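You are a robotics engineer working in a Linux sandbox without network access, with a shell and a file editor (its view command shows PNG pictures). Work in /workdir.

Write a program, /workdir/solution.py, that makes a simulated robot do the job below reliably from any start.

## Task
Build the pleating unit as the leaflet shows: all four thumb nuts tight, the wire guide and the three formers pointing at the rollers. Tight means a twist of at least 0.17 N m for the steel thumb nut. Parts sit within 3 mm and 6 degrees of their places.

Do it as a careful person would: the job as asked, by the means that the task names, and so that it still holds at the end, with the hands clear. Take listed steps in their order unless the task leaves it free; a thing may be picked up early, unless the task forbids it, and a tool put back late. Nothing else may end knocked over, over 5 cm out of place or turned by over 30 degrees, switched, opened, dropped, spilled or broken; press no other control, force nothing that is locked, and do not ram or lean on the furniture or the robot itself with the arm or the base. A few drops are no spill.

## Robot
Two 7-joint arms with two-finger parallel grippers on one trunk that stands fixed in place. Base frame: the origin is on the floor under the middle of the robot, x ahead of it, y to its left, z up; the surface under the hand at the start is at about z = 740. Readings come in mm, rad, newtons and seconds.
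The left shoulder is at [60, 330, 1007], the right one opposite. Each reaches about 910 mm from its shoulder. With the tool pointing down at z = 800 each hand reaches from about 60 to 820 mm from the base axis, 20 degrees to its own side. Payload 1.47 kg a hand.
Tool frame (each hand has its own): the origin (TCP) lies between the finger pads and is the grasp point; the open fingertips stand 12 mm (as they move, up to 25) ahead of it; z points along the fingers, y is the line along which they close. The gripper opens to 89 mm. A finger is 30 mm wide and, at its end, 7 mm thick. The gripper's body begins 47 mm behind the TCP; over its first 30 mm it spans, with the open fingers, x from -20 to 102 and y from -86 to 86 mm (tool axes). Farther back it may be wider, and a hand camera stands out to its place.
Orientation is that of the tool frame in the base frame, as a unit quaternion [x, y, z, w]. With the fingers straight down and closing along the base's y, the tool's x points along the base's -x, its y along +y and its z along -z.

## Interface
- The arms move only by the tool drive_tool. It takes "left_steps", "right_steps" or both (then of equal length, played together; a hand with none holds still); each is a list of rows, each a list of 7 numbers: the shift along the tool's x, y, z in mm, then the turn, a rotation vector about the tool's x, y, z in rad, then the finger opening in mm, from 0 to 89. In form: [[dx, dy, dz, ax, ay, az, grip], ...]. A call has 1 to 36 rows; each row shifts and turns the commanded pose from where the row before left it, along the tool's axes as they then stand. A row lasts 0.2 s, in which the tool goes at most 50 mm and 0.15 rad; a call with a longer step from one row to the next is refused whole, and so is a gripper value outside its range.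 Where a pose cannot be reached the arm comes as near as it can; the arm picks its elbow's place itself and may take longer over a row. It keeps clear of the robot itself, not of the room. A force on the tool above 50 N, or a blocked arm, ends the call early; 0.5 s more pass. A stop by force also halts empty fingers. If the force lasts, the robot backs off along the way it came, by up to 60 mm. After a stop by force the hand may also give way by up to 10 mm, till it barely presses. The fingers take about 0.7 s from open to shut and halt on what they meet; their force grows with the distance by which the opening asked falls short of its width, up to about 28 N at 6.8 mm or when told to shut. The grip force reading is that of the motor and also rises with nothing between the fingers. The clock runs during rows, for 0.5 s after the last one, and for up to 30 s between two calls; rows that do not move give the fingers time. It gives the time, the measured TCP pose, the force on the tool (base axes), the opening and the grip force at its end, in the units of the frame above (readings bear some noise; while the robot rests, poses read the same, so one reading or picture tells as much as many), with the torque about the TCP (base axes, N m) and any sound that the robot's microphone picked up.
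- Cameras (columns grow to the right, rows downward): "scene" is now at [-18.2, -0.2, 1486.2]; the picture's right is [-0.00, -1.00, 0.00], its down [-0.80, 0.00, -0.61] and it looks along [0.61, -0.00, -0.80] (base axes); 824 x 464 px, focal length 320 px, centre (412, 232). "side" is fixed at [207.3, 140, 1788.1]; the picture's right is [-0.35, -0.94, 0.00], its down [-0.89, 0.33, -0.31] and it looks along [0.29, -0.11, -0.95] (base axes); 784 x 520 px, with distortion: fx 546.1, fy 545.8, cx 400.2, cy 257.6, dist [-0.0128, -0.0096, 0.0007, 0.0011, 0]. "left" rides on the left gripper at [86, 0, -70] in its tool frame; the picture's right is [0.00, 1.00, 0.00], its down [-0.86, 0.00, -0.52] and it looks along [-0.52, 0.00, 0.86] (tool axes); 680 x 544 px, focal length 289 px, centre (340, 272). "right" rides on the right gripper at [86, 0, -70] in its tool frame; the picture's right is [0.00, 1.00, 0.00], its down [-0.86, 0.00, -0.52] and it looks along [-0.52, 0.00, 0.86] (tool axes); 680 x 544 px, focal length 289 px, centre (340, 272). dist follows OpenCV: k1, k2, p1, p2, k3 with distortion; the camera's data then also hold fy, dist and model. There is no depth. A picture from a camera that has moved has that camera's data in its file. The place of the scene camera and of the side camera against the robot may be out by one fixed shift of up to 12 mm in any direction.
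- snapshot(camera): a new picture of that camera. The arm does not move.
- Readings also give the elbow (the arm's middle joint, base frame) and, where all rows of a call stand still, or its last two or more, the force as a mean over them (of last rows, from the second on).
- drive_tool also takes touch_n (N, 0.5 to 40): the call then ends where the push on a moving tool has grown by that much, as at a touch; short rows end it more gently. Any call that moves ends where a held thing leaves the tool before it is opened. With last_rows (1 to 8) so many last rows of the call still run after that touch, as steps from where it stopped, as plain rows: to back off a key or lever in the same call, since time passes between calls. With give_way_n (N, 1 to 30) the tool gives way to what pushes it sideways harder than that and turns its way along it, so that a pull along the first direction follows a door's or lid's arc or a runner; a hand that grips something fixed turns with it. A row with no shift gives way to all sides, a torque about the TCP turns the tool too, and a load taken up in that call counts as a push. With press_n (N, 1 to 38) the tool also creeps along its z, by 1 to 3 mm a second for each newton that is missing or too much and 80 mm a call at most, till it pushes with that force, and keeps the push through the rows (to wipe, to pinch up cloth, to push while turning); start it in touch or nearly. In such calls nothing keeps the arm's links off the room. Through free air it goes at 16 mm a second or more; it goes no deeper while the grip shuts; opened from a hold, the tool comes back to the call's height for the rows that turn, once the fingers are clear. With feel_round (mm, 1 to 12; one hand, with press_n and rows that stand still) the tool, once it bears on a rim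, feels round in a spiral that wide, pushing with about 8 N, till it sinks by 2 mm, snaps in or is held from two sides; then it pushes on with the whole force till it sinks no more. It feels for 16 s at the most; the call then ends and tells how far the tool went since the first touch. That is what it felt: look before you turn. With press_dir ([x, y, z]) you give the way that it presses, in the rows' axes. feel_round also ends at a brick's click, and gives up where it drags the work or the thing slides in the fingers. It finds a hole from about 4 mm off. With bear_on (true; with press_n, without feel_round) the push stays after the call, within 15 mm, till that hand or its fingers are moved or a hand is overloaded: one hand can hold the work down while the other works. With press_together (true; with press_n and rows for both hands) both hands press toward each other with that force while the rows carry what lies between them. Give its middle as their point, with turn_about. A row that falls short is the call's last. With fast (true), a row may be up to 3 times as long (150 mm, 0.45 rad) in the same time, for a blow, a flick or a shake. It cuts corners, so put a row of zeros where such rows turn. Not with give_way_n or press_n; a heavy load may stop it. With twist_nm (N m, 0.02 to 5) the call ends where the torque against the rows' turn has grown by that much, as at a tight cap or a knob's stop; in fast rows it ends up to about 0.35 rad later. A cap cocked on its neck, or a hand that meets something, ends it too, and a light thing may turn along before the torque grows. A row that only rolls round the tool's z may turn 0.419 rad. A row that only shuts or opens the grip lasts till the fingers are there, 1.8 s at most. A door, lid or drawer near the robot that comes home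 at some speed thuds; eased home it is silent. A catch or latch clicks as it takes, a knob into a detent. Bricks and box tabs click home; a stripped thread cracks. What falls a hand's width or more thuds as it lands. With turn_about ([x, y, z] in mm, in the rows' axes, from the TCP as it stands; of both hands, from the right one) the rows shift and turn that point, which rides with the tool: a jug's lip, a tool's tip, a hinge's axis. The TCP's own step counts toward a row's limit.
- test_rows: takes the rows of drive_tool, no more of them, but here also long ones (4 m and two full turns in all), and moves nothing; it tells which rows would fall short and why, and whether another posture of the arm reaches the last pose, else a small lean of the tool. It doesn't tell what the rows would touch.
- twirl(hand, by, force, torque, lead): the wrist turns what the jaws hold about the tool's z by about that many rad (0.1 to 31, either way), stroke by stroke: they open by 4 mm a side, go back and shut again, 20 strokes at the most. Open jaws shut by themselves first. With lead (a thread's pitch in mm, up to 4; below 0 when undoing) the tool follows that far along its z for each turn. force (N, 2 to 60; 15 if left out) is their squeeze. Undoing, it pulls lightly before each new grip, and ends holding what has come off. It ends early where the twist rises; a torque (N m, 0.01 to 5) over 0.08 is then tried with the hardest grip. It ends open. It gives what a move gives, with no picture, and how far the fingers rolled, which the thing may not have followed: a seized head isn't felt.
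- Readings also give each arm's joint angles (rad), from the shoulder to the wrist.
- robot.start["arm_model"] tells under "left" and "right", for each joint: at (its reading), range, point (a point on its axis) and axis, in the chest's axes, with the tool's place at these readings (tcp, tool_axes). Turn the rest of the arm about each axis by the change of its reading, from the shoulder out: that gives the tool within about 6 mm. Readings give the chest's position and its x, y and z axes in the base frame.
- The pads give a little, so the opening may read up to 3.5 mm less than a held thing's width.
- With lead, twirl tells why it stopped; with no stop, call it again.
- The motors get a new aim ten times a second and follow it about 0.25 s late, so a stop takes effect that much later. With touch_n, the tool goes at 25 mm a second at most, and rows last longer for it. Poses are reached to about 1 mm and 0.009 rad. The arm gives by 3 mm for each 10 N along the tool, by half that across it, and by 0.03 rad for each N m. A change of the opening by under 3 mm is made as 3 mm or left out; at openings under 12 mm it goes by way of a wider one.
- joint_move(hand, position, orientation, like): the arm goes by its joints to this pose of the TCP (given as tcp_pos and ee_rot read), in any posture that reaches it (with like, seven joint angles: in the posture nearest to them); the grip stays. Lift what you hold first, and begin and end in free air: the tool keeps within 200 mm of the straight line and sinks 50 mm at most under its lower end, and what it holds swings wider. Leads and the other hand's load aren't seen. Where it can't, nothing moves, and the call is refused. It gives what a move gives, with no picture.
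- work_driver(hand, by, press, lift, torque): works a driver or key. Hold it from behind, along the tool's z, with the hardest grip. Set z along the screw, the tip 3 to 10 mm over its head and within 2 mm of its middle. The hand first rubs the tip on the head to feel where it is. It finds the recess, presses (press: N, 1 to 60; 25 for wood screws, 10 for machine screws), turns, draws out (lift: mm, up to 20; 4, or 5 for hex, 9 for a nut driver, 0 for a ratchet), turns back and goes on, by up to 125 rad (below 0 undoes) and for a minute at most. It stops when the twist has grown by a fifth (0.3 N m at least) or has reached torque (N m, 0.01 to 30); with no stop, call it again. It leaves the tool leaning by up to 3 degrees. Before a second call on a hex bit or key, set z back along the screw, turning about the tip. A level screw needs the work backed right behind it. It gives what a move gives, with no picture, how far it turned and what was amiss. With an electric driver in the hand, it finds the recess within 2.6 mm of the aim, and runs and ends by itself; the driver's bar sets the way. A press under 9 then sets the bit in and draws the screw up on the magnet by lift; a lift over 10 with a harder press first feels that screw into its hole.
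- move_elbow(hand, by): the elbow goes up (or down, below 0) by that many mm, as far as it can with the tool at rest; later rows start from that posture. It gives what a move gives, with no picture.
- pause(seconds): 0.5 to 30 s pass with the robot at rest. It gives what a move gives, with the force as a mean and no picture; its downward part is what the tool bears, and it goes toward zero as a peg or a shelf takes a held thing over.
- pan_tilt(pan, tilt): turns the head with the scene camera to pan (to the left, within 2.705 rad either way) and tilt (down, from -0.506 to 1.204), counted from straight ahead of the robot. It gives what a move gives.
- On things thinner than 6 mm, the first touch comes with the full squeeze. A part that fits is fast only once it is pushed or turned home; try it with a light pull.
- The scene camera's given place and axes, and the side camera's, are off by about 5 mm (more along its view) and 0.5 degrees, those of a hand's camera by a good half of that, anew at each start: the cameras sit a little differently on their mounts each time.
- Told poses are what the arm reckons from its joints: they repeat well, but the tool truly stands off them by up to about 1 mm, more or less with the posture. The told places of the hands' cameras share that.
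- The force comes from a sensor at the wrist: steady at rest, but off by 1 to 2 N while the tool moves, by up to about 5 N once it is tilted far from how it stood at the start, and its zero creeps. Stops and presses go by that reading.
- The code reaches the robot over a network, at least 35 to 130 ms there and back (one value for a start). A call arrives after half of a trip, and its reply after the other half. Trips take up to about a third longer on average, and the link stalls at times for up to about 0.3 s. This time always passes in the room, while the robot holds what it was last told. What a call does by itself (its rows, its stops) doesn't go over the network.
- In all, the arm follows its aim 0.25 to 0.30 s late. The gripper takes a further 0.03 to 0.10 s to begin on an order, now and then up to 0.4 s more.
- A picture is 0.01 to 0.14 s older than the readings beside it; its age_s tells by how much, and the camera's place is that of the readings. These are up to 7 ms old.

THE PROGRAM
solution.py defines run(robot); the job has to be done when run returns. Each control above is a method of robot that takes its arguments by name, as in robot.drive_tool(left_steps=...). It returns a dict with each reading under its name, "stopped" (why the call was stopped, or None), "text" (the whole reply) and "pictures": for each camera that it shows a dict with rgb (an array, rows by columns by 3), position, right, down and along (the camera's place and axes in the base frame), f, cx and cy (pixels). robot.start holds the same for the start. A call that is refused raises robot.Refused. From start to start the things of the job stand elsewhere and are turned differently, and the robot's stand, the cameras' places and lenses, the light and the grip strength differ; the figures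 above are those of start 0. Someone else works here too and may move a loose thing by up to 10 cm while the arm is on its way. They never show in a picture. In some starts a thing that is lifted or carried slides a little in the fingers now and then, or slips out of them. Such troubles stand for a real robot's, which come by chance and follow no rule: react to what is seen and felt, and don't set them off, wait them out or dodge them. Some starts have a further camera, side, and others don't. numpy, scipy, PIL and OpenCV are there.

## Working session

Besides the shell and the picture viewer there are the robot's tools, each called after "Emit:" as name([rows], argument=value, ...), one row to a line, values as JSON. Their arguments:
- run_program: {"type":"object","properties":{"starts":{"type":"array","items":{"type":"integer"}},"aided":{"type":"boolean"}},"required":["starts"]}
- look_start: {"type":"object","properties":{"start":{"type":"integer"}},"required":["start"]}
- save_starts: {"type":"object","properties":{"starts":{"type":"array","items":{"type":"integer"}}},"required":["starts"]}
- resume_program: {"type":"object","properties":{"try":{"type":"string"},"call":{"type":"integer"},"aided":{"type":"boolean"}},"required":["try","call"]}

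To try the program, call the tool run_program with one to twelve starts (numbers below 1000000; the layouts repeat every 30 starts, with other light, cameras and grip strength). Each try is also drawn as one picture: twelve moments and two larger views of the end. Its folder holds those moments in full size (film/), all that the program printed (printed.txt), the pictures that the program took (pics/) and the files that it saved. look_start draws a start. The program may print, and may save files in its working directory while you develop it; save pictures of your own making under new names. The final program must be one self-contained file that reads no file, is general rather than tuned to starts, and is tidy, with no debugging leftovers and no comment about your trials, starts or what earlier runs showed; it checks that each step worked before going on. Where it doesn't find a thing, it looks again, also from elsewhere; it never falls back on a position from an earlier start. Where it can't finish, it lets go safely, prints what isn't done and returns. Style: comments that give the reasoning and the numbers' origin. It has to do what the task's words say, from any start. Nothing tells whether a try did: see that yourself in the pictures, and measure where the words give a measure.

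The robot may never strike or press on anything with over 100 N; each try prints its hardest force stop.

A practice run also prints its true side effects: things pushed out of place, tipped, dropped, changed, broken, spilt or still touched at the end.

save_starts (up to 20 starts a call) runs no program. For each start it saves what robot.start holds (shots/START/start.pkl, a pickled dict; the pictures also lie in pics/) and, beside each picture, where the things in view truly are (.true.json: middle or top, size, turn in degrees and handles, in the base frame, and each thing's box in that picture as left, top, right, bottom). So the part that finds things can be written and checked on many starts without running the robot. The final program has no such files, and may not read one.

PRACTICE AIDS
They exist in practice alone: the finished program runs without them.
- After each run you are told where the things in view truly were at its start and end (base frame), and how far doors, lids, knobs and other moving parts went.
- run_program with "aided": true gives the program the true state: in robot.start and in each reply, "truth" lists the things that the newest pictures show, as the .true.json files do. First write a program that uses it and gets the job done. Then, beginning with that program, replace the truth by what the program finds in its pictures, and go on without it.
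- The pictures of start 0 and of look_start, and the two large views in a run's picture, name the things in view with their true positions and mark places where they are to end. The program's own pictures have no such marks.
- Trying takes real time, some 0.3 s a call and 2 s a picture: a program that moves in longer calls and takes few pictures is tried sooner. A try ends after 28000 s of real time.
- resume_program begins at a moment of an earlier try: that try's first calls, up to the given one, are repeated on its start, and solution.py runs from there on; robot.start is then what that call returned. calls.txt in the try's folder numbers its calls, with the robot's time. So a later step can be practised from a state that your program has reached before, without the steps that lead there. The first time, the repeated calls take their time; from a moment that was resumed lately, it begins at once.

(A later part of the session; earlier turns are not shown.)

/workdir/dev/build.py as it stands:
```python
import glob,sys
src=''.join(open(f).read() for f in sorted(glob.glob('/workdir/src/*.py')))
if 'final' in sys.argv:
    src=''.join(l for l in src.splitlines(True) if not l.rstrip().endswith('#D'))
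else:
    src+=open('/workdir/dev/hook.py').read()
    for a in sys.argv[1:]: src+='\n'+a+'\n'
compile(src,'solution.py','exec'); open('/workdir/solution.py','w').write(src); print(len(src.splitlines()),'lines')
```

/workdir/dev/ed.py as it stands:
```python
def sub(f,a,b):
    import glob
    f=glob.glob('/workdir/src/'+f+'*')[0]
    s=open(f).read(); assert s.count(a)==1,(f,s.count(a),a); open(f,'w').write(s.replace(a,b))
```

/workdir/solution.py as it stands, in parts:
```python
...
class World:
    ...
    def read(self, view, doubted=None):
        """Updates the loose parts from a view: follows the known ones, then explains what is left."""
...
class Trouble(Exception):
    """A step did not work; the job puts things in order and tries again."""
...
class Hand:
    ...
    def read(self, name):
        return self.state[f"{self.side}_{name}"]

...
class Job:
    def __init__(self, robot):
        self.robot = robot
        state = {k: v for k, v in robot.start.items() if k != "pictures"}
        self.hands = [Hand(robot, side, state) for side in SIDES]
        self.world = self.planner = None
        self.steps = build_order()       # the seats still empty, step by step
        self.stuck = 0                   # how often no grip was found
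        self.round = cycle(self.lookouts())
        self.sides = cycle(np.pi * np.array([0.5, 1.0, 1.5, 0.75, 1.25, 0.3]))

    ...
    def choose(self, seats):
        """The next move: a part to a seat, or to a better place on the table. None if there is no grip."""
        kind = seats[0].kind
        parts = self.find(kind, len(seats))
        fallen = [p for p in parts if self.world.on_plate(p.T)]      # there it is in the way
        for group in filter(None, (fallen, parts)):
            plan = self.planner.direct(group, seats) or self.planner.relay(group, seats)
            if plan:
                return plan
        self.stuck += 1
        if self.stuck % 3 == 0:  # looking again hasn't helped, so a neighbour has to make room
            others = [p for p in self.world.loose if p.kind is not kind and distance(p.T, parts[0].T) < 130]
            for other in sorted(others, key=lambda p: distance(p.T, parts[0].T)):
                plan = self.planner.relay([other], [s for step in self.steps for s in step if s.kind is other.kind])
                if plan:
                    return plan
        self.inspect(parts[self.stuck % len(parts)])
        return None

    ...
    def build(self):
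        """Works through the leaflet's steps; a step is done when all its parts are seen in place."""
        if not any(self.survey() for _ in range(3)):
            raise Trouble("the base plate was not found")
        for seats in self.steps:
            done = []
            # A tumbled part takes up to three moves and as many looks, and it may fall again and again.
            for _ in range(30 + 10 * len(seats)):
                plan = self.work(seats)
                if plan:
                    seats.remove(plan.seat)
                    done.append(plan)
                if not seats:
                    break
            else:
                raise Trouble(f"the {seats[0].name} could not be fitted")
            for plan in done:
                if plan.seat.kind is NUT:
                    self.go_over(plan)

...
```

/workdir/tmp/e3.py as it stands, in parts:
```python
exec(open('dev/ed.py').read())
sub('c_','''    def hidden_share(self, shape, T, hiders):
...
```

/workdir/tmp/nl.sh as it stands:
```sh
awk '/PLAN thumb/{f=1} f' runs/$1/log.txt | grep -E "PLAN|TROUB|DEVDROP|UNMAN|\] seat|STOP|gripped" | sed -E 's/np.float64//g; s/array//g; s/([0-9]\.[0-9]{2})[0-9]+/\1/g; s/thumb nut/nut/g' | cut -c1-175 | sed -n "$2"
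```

```bash
cat /tmp/bash_jobs.1000/cda9577eccc5/stdout /tmp/bash_jobs.1000/cda9577eccc5/stderr
```

```text
   upright [66. 53. 14.]
   upright [ 68. -58.  14.]
   upright [ 65. -87.  14.]
   upright [ 68. -39.  14.]
upright 0.9
   upside down [67. 86. 14.]
   upside down [  3. -44.  14.]
   upside down [  3. -85.  14.]
   upside down [ -1. -63.  14.]
upside down 0.9
   side [ 67. -79.  14.]
   side [ 70. -72.  14.]
   side [ 13. -92.  14.]
   side [ 61. -96.  14.]
   side [  9. -70.  14.]
side 0.875

real	10m45.717s
user	10m43.917s
sys	0m0.252s
```

```bash
cd /workdir && bash tmp/nl.sh 024_start106 1,200p | cut -c1-130 | awk 'NR<=45 || NR%6==0' | head -70; tail -3 runs/024_start106/printed.txt
```

```text
[292 t=476] PLAN nut [ 508. -115.  747.] turns 0.0 q 0.88 left w 24.0 open 42.0 lean 0.0 G [ 0.   0.  21.1] cost 0.37 -> near left
[302 t=495] gripped nut 24.1 24.0 [ 1.07 -0.07 -0.8 ] [0.4, -0.1, 0.5]
[306 t=500] DEVDROP [608.3  64.9 906. ] [([424.0, -25.0, 747.0], -168.0, 0), ([512.0, 47.0, 747.0], -68.0, 0), ([566.0, -259.0, 74
[306 t=500] TROUBLE dev drop
[312 t=506] PLAN nut [425. -24. 747.] turns 0.0 q 0.83 left w 24.0 open 42.0 lean 0.0 G [ 0.   0.  21.1] cost 0.38 -> near left nu
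[320 t=518] gripped nut 23.5 24.0 [ 0.36 -0.15 -0.4 ] [0.5, -0.4, 0.5]
[334 t=536] seat near left nut [ 0.4  -0.03  8.92] 8.97 0.96 | est-true [0.92 0.65 0.72] yaw -127.0 tilt 0
[334 t=536] PLAN nut [ 569. -350.  747.] turns 0.0 q 0.92 right w 24.0 open 42.0 lean 0.0 G [ 0.   0.  21.1] cost 0.38 -> near rig
[344 t=553] gripped nut 24.1 24.0 [ 0.47 -0.24 -0.1 ] [-0.1, -0.4, 0.1]
[348 t=558] DEVDROP [ 644.4 -115.3  905. ] [([662.0, 162.0, 839.0], -127.0, 0), ([512.0, 47.0, 747.0], -68.0, 0), ([566.0, -259.0,
[348 t=558] TROUBLE dev drop
[396 t=633] PLAN nut [510.  42. 747.] turns 0.0 q 0.74 left w 24.0 open 42.0 lean 0.0 G [ 0.   0.  21.1] cost 0.38 -> far left nut
[406 t=648] gripped nut 23.5 24.0 [ 0.64 -0.27  0.2 ] [0.5, -0.1, 0.4]
[410 t=653] DEVDROP [542.9  64.8 905.1] []
[410 t=653] TROUBLE dev drop
[446 t=702] PLAN nut [ 567. -258.  747.] turns 0.0 q 0.9 right w 24.0 open 42.0 lean 0.0 G [ 0.   0.  21.1] cost 0.38 -> near righ
[454 t=721] gripped nut 23.2 24.0 [0.04 0.61 0.1 ] [0.2, -0.1, 0.4]
[458 t=725] DEVDROP [ 577.1 -239.   905.1] []
[458 t=725] TROUBLE dev drop
[504 t=788] PLAN nut [261.  43. 747.] turns 2.0 q 0.97 right w 24.0 open 42.0 lean 67.5 G [  0.    12.75 -19.52] cost 6.54 -> [523
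[514 t=813] gripped nut 23.5 24.0 [ 0.23 -0.12 -0.18] [0.1, -0.1, 0.1]
[568 t=894] PLAN nut [515. -30. 752.] turns 1.0 q 0.86 right w 24.0 open 31.0 lean 67.5 G [  0.   -15.16  20.31] cost 5.11 -> [518
[613 t=960] PLAN nut [513. -30. 752.] turns 1.0 q 0.83 right w 24.0 open 31.0 lean 67.5 G [  0.   -18.86  18.78] cost 5.7 -> [518.
[621 t=978] gripped nut 23.5 24.0 [ 0.73 -0.03  0.6 ] [-0.3, -0.6, 0.1]
[676 t=1069] PLAN nut [518. -30. 747.] turns 0.0 q 0.84 right w 24.0 open 42.0 lean 0.0 G [ 0.   0.  21.1] cost 0.38 -> near right
[684 t=1080] gripped nut 23.2 24.0 [ 0.09 -0.54 -0.4 ] [0.5, -0.9, -0.1]
[688 t=1084] DEVDROP [543.5 -35.1 904.9] [([662.0, 162.0, 839.0], -127.0, 0), ([543.0, -36.0, 747.0], 117.0, 0), ([-971.0, -335.0,
[688 t=1084] TROUBLE dev drop
[734 t=1140] PLAN nut [544. -35. 747.] turns 0.0 q 0.95 right w 24.0 open 42.0 lean 0.0 G [ 0.   0.  21.1] cost 0.37 -> near right
[744 t=1155] gripped nut 24.1 24.0 [-0.48  0.5   0.6 ] [0.3, -0.9, -0.3]
[748 t=1160] DEVDROP [603.4 -48.6 904.6] [([662.0, 162.0, 839.0], -127.0, 0), ([484.0, 218.0, 752.0], 73.0, 90), ([-971.0, -335.0,
[748 t=1160] TROUBLE dev drop
[795 t=1232] NOPLAN [(([ 929., -142.,  754.]), (1.5), True, (0.86))]
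[839 t=1292] PLAN nut [842. -99. 752.] turns 1.0 q 0.63 right w 14.0 open 21.0 lean 30.0 G [22.06 12.74  2.  ] cost 3.52 -> [519. 
[884 t=1376] NOPLAN [(([ 922., -145.,  752.]), (1.0), False, (0.65))]
[927 t=1438] NOPLAN [(([ 928., -142.,  755.]), (1.5), True, (0.84))]
[1012 t=1571] NOPLAN [(([ 928., -145.,  752.]), (1.5), True, (0.79))]
[1105 t=1705] NOPLAN [(([ 930., -143.,  756.]), (1.5), True, (0.82))]
[1199 t=1849] NOPLAN [(([ 926., -143.,  755.]), (1.5), True, (0.83))]
[1292 t=1982] NOPLAN [(([ 929., -142.,  753.]), (1.5), True, (0.82))]
[1385 t=2116] NOPLAN [(([ 930., -142.,  754.]), (1.5), True, (0.81))]
[1479 t=2256] NOPLAN [(([ 930., -141.,  755.]), (1.5), True, (0.84))]
[1574 t=2405] NOPLAN [(([ 930., -142.,  754.]), (1.5), True, (0.81))]
[1667 t=2540] NOPLAN [(([ 928., -142.,  755.]), (1.5), True, (0.85))]
[1760 t=2682] NOPLAN [(([ 928., -142.,  755.]), (1.5), True, (0.85))]
[2040 t=3088] NOPLAN [(([ 926., -141.,  754.]), (1.5), True, (0.82))]
[2330 t=3531] NOPLAN [(([ 924., -142.,  755.]), (1.5), True, (0.85))]
[2841 t=4290] PLAN nut [ 841. -103.  752.] turns 1.0 q 0.62 right w 26.6 open 44.6 lean 30.0 G [ 23.79 -10.05  -9.36] cost 6.77 ->
[3272 t=4949] NOPLAN [(([ 929., -144.,  752.]), (1.0), False, (0.65))]
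[3744 t=5676] NOPLAN [(([ 927., -142.,  755.]), (1.5), True, (0.88))]
[4304 t=6508] NOPLAN [(([ 927., -143.,  755.]), (1.5), True, (0.82))]
[4776 t=7215] NOPLAN [(([ 929., -145.,  753.]), (1.5), True, (0.77))]
[5247 t=7925] NOPLAN [(([ 924., -142.,  752.]), (1.5), True, (0.82))]
Not finished: the near right thumb nut could not be fitted. Not fitted: near right thumb nut, far left thumb nut, far right thumb nut, purple former, green former, yellow former, orange wire guide.
```

```bash
cd /workdir && for f in runs/01[4-9]*/log.txt runs/02*/log.txt; do awk -v f=$f '/NOPLAN/{n++} /\] seat /{if(n>m)m=n; n=0} END{if(m>0||n>0)print f,"max between seats",m+0,"at end",n+0}' $f; done
```

```text
runs/022_start100/log.txt max between seats 0 at end 49
runs/022_start106/log.txt max between seats 0 at end 42
runs/022_start95/log.txt max between seats 6 at end 0
runs/024_start106/log.txt max between seats 0 at end 54
runs/024_start123/log.txt max between seats 0 at end 49
runs/024_start131/log.txt max between seats 3 at end 0
```

```bash
cd /workdir && cat > tmp/e60.py <<'E'
exec(open('dev/ed.py').read())
sub('g_','''        self.stuck = 0                   # how often no grip was found
''','''        self.stuck = 0                   # how often no grip was found since a part was last fitted
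''')
sub('g_','''        self.stuck += 1
''','''        self.stuck += 1
        if self.stuck > 12:      # by now it has been seen from each of the six sides twice
            raise Trouble(f"there is no way to take hold of the {kind.name} where it lies")
''')
sub('g_','''                    done.append(plan)
''','''                    done.append(plan)
                    self.stuck = 0
''')
E
python tmp/e60.py && python dev/build.py final && awk 'length>120{print FILENAME": "FNR": "length}' solution.py; grep -nE "dbg|DEV_|SKIP_|#D|STOP_AFTER|traceback|open\(|pickle" solution.py; cat src/c_view.py
```

```text
2085 lines
# ---------------------------------------------------------------- one picture

# A hand camera's right, down and line of sight in the tool frame; it looks along [-0.52, 0, 0.86].
CAMERA_AXES = pose(turn=-np.arctan2(86, 143) * Y) @ pose_of_axes((0, 0, 0), Y, -X, Z)


class View:
    """A hand camera's picture with the camera's pose and a colour class for each pixel."""

    def __init__(self, picture, tcp, opening, mount=None, tint=None):
        self.rgb = picture["rgb"].astype(np.float32)
        self.focal = picture["f"]
        self.centre = np.array([picture["cx"], picture["cy"]]) - 0.5   # pixel middles are whole numbers
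        self.size = np.array(self.rgb.shape[1::-1])
        self.opening = opening
        # The picture's axes are given more finely than the tool's quaternion.
        u, _, vt = np.linalg.svd(np.column_stack([picture[k] for k in ("right", "down", "along")]))
        self.tool = pose_of_axes(tcp, *(u @ vt @ CAMERA_AXES[:3, :3].T).T)
        self.set_mount(mount)
        self.tint = self.table_tint() if tint is None else tint
        self.paint = self.classify()

    def place(self, mount):
        self.camera = self.tool @ pose(CAMERA_AT) @ CAMERA_AXES @ mount
        self.eye = self.camera[:3, 3]

    def set_mount(self, mount):
        """mount: how the camera truly sits against its drawing; None while that is unknown."""
        self.place(np.eye(4) if mount is None else mount)
        self.fingers = Shape(step=100)
        for T, half in finger_boxes(self.opening):
            self.fingers.prism(rectangle(-half[0], half[0], -half[1], half[1]), -half[2], half[2], BLACK, T)
        # The gripper's body fills the rows from 465 on; an unknown mount shifts the fingers by 15 px.
        hand = self.outline(self.fingers, self.tool, 15 if mount is None else 3)
        hand[465:] = True
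        self.open = ~hand

    def project(self, points):
        q = (points - self.eye) @ self.camera[:3, :3]
        return q[..., :2] / np.maximum(q[..., 2:], 5.0) * self.focal + self.centre

    def on_level(self, pixels, z):
        """Where the rays through these pixels meet the height z (far away if they don't)."""
        q = (np.asarray(pixels, float) - self.centre) / self.focal
        rays = np.concatenate([q, np.ones(q.shape[:-1] + (1,))], -1) @ self.camera[:3, :3].T
        return self.eye + rays * (z - self.eye[2]) / np.minimum(rays[..., 2:], -1e-3)

    def inside(self, pixels, border=3):
        return ((pixels >= border) & (pixels < self.size - 1 - border)).all(-1)

    def look_up(self, image, pixels):
        u, v = np.moveaxis(np.clip(np.round(pixels), 0, self.size - 1).astype(int), -1, 0)
        return image[v, u]

    def outline(self, shape, T, grow=0):
        """Mask of the pixels that the shape covers."""
        mask = np.zeros(self.rgb.shape[:2], np.uint8)
        for solid in shape.solids:
            fill(mask, self.project(apply(T, solid.corners)), 1)
        if grow:
            mask = cv2.dilate(mask, cv2.getStructuringElement(cv2.MORPH_ELLIPSE, (2 * grow + 1,) * 2))
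        return mask > 0

    def showing(self, area):
        """Mask of the pixels that look at this piece (x0, x1, y0, y1) of the table."""
        x, y, _ = np.moveaxis(self.on_level(np.indices(self.size).T, TABLE), -1, 0)
        return (x > area[0]) & (x < area[1]) & (y > area[2]) & (y < area[3]) & self.open

    def table_tint(self):
        """The table's colour with green as 1. It is the commonest colour; clipped pixels don't count."""
        rgb = self.rgb[self.showing((300, 780, -480, 560))]
        rgb = rgb[(rgb[:, 1] > np.percentile(rgb[:, 1], 30))]
        rgb = rgb[rgb[:, 1] <= max(245, np.percentile(rgb[:, 1], 15))]
        return np.median(rgb / rgb[:, 1:2], 0)

    def classify(self):
        """Colours are taken against the table's, which removes the camera's cast and exposure."""
        smooth = cv2.GaussianBlur(self.rgb, (0, 0), 0.8)
        rgb = smooth / self.tint.astype(np.float32)
        hue, sat, value = cv2.split(cv2.cvtColor(rgb, cv2.COLOR_RGB2HSV))
        # The table is pale green, so against it grey steel lacks green, by 7 % or so.
        soft = cv2.GaussianBlur(rgb, (0, 0), 1.0)
        pink = (soft[..., 0] + soft[..., 2]) / (2 * soft[..., 1] + 1) - 1
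        table = value[self.open & (sat < 0.05) & (value > 60)]
        value = value / (np.percentile(table, 70) if len(table) > 500 else np.percentile(value, 90))
        paint = np.full(hue.shape, BARE, np.uint8)
        paint[(pink > 0.024) & ((smooth[..., 1] < 245) | (value > 1.1)) | (value > 1.3)] = STEEL
        paint[(value < 0.6) & (sat > 0.1) & (hue > 200) & (hue < 305)] = SLATE
        paint[value < 0.36] = BLACK
        # Hues: red 3, orange 20, gold 36 and yellow 42, green 143, blue 224, purple 264.
        for code, first, last, least in ((RED, -20, 11, 0.4), (ORANGE, 11, 28, 0.4), (AMBER, 28, 65, 0.35),
                                         (GREEN, 110, 175, 0.3), (BLUE, 205, 243, 0.42), (PURPLE, 250, 290, 0.3)):
            paint[((hue - first) % 360 < last - first) & (sat > least) & (value > 0.22)] = code
        return paint

    def edge_points(self, shape, T, hiders=()):
        """The shape's edge points that face the camera and that nothing hides, with their directions."""
        eye = apply(inv(T), self.eye)
        at, along, one, other = shape.edges.transpose(1, 0, 2)
        front = [((eye - at) * normal).sum(1) > 0 for normal in (one, other)]
        bend = (one * other).sum(1)
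        facet = (bend > 0.9) & (bend < 0.9999)     # between facets of a round wall: seen only in outline
        keep = (front[0] ^ front[1]) | (front[0] & ~facet)
        at, along = at[keep], along[keep]
        points = apply(T, at)
        pixels = self.project(points)
        seen = self.inside(pixels, 5) & (pixels[:, 1] < 465)
        seen &= self.look_up(self.open, pixels) | (apply(inv(self.tool), points)[:, 2] < 45)
        for body, B in [(shape, T), (self.fingers, self.tool), *hiders]:
            index = np.flatnonzero(seen)
            seen[index[hidden(body, B, points[index], self.eye)]] = False
        return at[seen], along[seen]

    def match_edges(self, T, at, along, span):
        """Looks across each model edge for the strongest change of colour within `span` pixels.

        Gives the normals in the picture, the pixels found and the steepness there.
        """
        if not len(at):
            return np.zeros((0, 2)), np.zeros((0, 2)), np.zeros(0)
        pixels = self.project(apply(T, at))
        tangent = unit(self.project(apply(T, at + 0.1 * along)) - pixels)
        normal = tangent[:, ::-1] * (1, -1)
        steps = np.arange(-span - 1.5, span + 1.6, 0.5)
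        profile = 0
        for aside in (-1, 0, 1):
            q = ((pixels + aside * tangent)[:, None] + steps[:, None] * normal[:, None]).astype(np.float32)
            profile = profile + cv2.remap(self.rgb, q[..., 0], q[..., 1], cv2.INTER_LINEAR,
                                          borderMode=cv2.BORDER_REPLICATE) / 3
        slope = np.linalg.norm(profile[:, 2:] - profile[:, :-2], axis=2)
        steps = steps[1:-1]
        peak = (slope[:, 2:-2] >= slope[:, 1:-3]) & (slope[:, 2:-2] >= slope[:, 3:-1])
        # The root keeps a faint edge in place from losing to a strong one farther off.
        score = peak * np.sqrt(slope[:, 2:-2]) * np.exp(-(steps[2:-2] / span) ** 2)
        i, rows = score.argmax(1) + 2, np.arange(len(at))
        a, b, c = (slope[rows, i + k] for k in (-2, 0, 2))
        offset = steps[i] + np.clip(0.5 * (a - c) / np.minimum(a - 2 * b + c, -1e-6), -0.5, 0.5)
        return normal, pixels + offset[:, None] * normal, b * (score.max(1) > 0)

    def fit(self, shape, T, spread, axes=np.eye(4), spans=(5, 3, 2, 1.5), hiders=()):
        """Moves the pose till the model's edges lie on the picture's.

        spread: how far it may be off, as three shifts and three turns along `axes`.
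        Gives the pose and the share of the model's edges that the picture bears out.
        """
        R, spread, change, support = axes[:3, :3], np.asarray(spread, float), np.zeros(6), 0.0
        start = T
        for span in spans:
            at, along = self.edge_points(shape, T, hiders)
            if len(at) < 12:
                return T, 0.0
            normal, found, slope = self.match_edges(T, at, along, span)
            trust = np.clip((slope - 2) / 8, 0, 1)     # grain alone gives 2 grey levels a pixel
            for _ in range(4):
                points = apply(T, at)
                pixels = self.project(points)
                miss = ((found - pixels) * normal).sum(1)
                # Pixels along the normal for each mm that a point moves.
                depth = (points - self.eye) @ self.camera[:3, 2]
                lean = -((pixels - self.centre) * normal).sum(1)
                pull = np.column_stack([normal * self.focal, lean]) / depth[:, None] @ self.camera[:3, :3].T
                J = np.hstack([pull @ R, np.cross(points - T[:3, 3], pull) @ R]) * spread
                weight = trust / (1 + (miss / max(0.4, span / 3)) ** 2) ** 2
                change += spread * np.linalg.solve(J.T * weight @ J + np.eye(6),
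                                                   J.T @ (weight * miss) - change / np.maximum(spread, 1e-9))
                T = pose(start[:3, 3] + R @ change[:3], R @ change[3:]) @ shifted(start, -start[:3, 3])
            support = np.mean((abs(miss) < 0.9) & (slope > 3.5))
            if shape.long and span == spans[0]:
                # An end must fall within a pixel. One step of a roller looks much like the next,
                # so a shift far beyond the expected has to fit clearly better.
                shifts = np.arange(-26, 26.1, np.clip(1.6 * depth.min() / self.focal, 0.5, 1.3))
                scores = np.array([self.ends(T @ pose(x * X), at, along)[0] for x in shifts])
                shift = shifts[np.argmax(scores * np.where(abs(shifts) > max(4, 4 * spread[0]), 0.7, 1))]
                start, T = shifted(start, shift * T[:3, 0]), shifted(T, shift * T[:3, 0])
        return T, min(support, self.ends(T, at, along)[1] + 0.2) if shape.long else support

    def ends(self, T, at, along):
        """How steep the picture is on the edges across a long part's axis, and the share of them borne out."""
        across = abs(along[:, 0]) < 0.5
        at, along = at[across], along[across]
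        normal, found, slope = self.match_edges(T, at, along, 1.5)
        pixels = self.project(apply(T, at))
        weight = (normal * unit(self.project(apply(T, at + X)) - pixels)).sum(1) ** 4
        weight = weight / (weight.sum() + 1e-9) * (abs(((found - pixels) * normal).sum(1)) < 1.3)
        return weight @ np.sqrt(slope), weight @ (slope > 3.5)

    def evidence(self, shape, T):
        """Edge points borne out, less those that are not. A notch or hole on the right face tips this."""
        at, along = self.edge_points(shape, T)
        normal, found, slope = self.match_edges(T, at, along, 1.5)
        pixels = self.project(apply(T, at))
        borne_out = (abs(((found - pixels) * normal).sum(1)) < 0.9) & (slope > 3.5)
        # Edges that fall on each other in the picture, as on a blade seen edge-on, count only once.
        step = shape.step * self.focal / np.linalg.norm(T[:3, 3] - self.eye)
        crowd = np.maximum(1 - np.linalg.norm(pixels[:, None] - pixels, axis=2) / step, 0).sum(1)
        return np.sum(np.where(borne_out, 1, -1) / crowd)

    def evidence_near(self, shape, T):
        """The same for a pose that comes from another picture or fit, and may be off by a millimetre."""
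        return self.evidence(shape, self.fit(shape, T, (1, 1, 1, 0.02, 0.02, 0.02), spans=(3, 2, 1.5))[0])

    def best_fit(self, kind, guesses, handicap, spread, axes, hiders=()):
        """Fits from each guess, with a handicap for unlikely poses.

        Gives the best pose, and the shares of its edges and of its colours that are borne out:
        none of them if the picture shows the part pointing another way.
        """
        shape, fits = kind.shape, []
        for guess in guesses:
            T, support = self.fit(shape, guess, spread, axes, (4, 2.5, 1.5), hiders)
            fits.append((support - handicap(T), support, T))
        fits = sorted(fits, key=lambda f: -f[0])[:5]
        colours = [self.agreement(shape, T)[0] for _, _, T in fits]
        (_, support, T), right = max(zip(fits, colours), key=lambda f: f[0][0] + 0.5 * f[1])
        dbg("   fit", support, right)  #D
        for other in kind.lookalikes(T)[1:]:
            other, _ = self.fit(shape, other, (0.5, 0.5, 0.5, 0.01, 0.01, 0.02), spans=(2, 1.5))
            if self.evidence(shape, other) > self.evidence(shape, T):
                dbg("   WRONGWAY")  #D
                return T, 0.0, 0.0
        return T, support, right

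    def render(self, shape, T, scale=1.0):
        """The colour classes that the shape would show, on a canvas of its own, and that canvas's corner."""
        eye = apply(inv(T), self.eye)
        polygons = [np.clip(self.project(apply(T, s.corners)), -300, 980) for s in shape.solids]
        low = np.floor(np.vstack(polygons).min(0)) - 5
        size = np.ceil((np.vstack(polygons).max(0) + 5 - low) * scale).astype(int)
        drawn = np.zeros(size[::-1], np.uint8)
        facing = [s.planes[s.planes[:, :3] @ eye > s.planes[:, 3]] for s in shape.solids]
        # Another solid is in front of the main one if it lies beyond a face that the eye sees.
        ahead = [(s.corners @ facing[0][:, :3].T > facing[0][:, 3] - 0.1).all(0).any() for s in shape.solids]
        for k in sorted(range(len(ahead)), key=lambda k: (bool(ahead[k]), k == 0)):
            solid, faces, polygon = shape.solids[k], facing[k], (polygons[k] - low) * scale
            if solid.paint == STEEL:
                # Steel that mirrors the table looks like the table, so only faces that mirror upward count.
                fill(drawn, polygon, UNSEEN)
                sight = unit(solid.corners.mean(0) - eye)
                upward = (sight - 2 * (faces[:, :3] @ sight)[:, None] * faces[:, :3]) @ T[2, :3] > 0.1
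                polygon = polygon[(abs(solid.corners @ faces[upward, :3].T - faces[upward, 3]) < 1e-6).any(1)]
            if len(polygon):
                fill(drawn, polygon, solid.paint)
        for ring, normal in shape.holes:
            if (eye - ring[0]) @ normal > 0:
                fill(drawn, (self.project(apply(T, ring)) - low) * scale, BLACK)
        return drawn, low

    @staticmethod
    def window(image, low, size, scale=1.0):
        """A piece of a class image, from the corner `low` on; UNSEEN beyond the picture."""
        M = np.array([[1 / scale, 0, low[0]], [0, 1 / scale, low[1]]])
        return cv2.warpAffine(image, M, tuple(int(n) for n in size), borderValue=UNSEEN,
                              flags=cv2.INTER_NEAREST | cv2.WARP_INVERSE_MAP)

    def agreement(self, shape, T, classes=None):
        """Shares of the shape: in its right colour, shown as bare table or plate, and in view.

        Its own colour spilling over the outline counts against the first.
        """
        drawn, low = self.render(shape, T)
        classes = np.where(self.open, self.paint, UNSEEN).astype(np.uint8) if classes is None else classes
        shown = self.window(classes, low, drawn.shape[::-1])
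        body = (drawn > 0).astype(np.uint8)
        judged = (drawn > 0) & (drawn != UNSEEN)
        seen = judged & (shown != UNSEEN)
        if not seen.any():
            return 0.0, 0.0, 0.0
        ring = cv2.dilate(body, np.ones((9, 9))) > cv2.dilate(body, np.ones((5, 5)))
        paint = shape.solids[0].paint
        right = (shown == drawn) | (drawn == BLACK) & (shown == paint)     # a far hole blurs away
        spill = np.mean(shown[ring] == paint)
        return (right[seen].mean() - 0.5 * spill, np.isin(shown[seen], (BARE, SLATE)).mean(),
                seen.sum() / judged.sum())

    def slide(self, shape, T, classes, blob_area, reach):
        """Shifts a guessed pose level, by up to `reach` mm, to where its colours fit best."""
        per_mm = self.focal / ((T[:3, 3] - self.eye) @ self.camera[:3, 2])
        scale = min(1.0, 0.6 / per_mm)
        drawn, low = self.render(shape, T, scale)
        margin = int(reach * per_mm * scale) + 1
        shown = self.window(classes, low - margin / scale, np.add(drawn.shape[::-1], 2 * margin), scale)

        def overlap(a, b):
            return cv2.matchTemplate(a.astype(np.float32), b.astype(np.float32), cv2.TM_CCORR)

        paint = shape.solids[0].paint
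        covered = overlap(shown == paint, drawn == paint)
        right = covered + sum(overlap(shown == p, drawn == p) for p in {STEEL, BLACK} - {paint} if p in drawn)
        judged = (drawn > 0) & (drawn != UNSEEN)
        union = judged.sum() - 0.7 * overlap(shown == UNSEEN, judged) + 1
        score = right / (union + np.maximum(blob_area * scale ** 2 - covered, 0))
        _, best, _, where = cv2.minMaxLoc(score)
        pixel = self.project(T[:3, 3]) + (np.array(where) - margin) / scale
        return best, shifted(T, self.on_level(pixel, T[2, 3]) - T[:3, 3])


def fill(image, pixels, value):
    """Paints the convex hull of the pixels, placed to a sixteenth of a pixel."""
    hull = cv2.convexHull(np.round(np.clip(pixels, -3000, 3000) * 16).astype(np.int32))
    cv2.fillConvexPoly(image, hull, int(value), shift=4)


def hidden(shape, T, points, eye):
    """Which points a shape hides from the eye. It is shrunk by 0.3 mm, not to hide its own edges."""
    points, eye = apply(inv(T), points), apply(inv(T), eye)
    out = np.zeros(len(points), bool)
    for solid in shape.solids:
        normals, reach = solid.planes[:, :3], solid.planes[:, 3] - 0.3
        rate = (points - eye) @ normals.T
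        t = (reach - normals @ eye) / np.where(abs(rate) < 1e-9, 1e-9, rate)
        out |= np.where(rate < 0, t, 0).max(1) < np.minimum(np.where(rate < 0, 1, t).min(1), 1)
    return out
```

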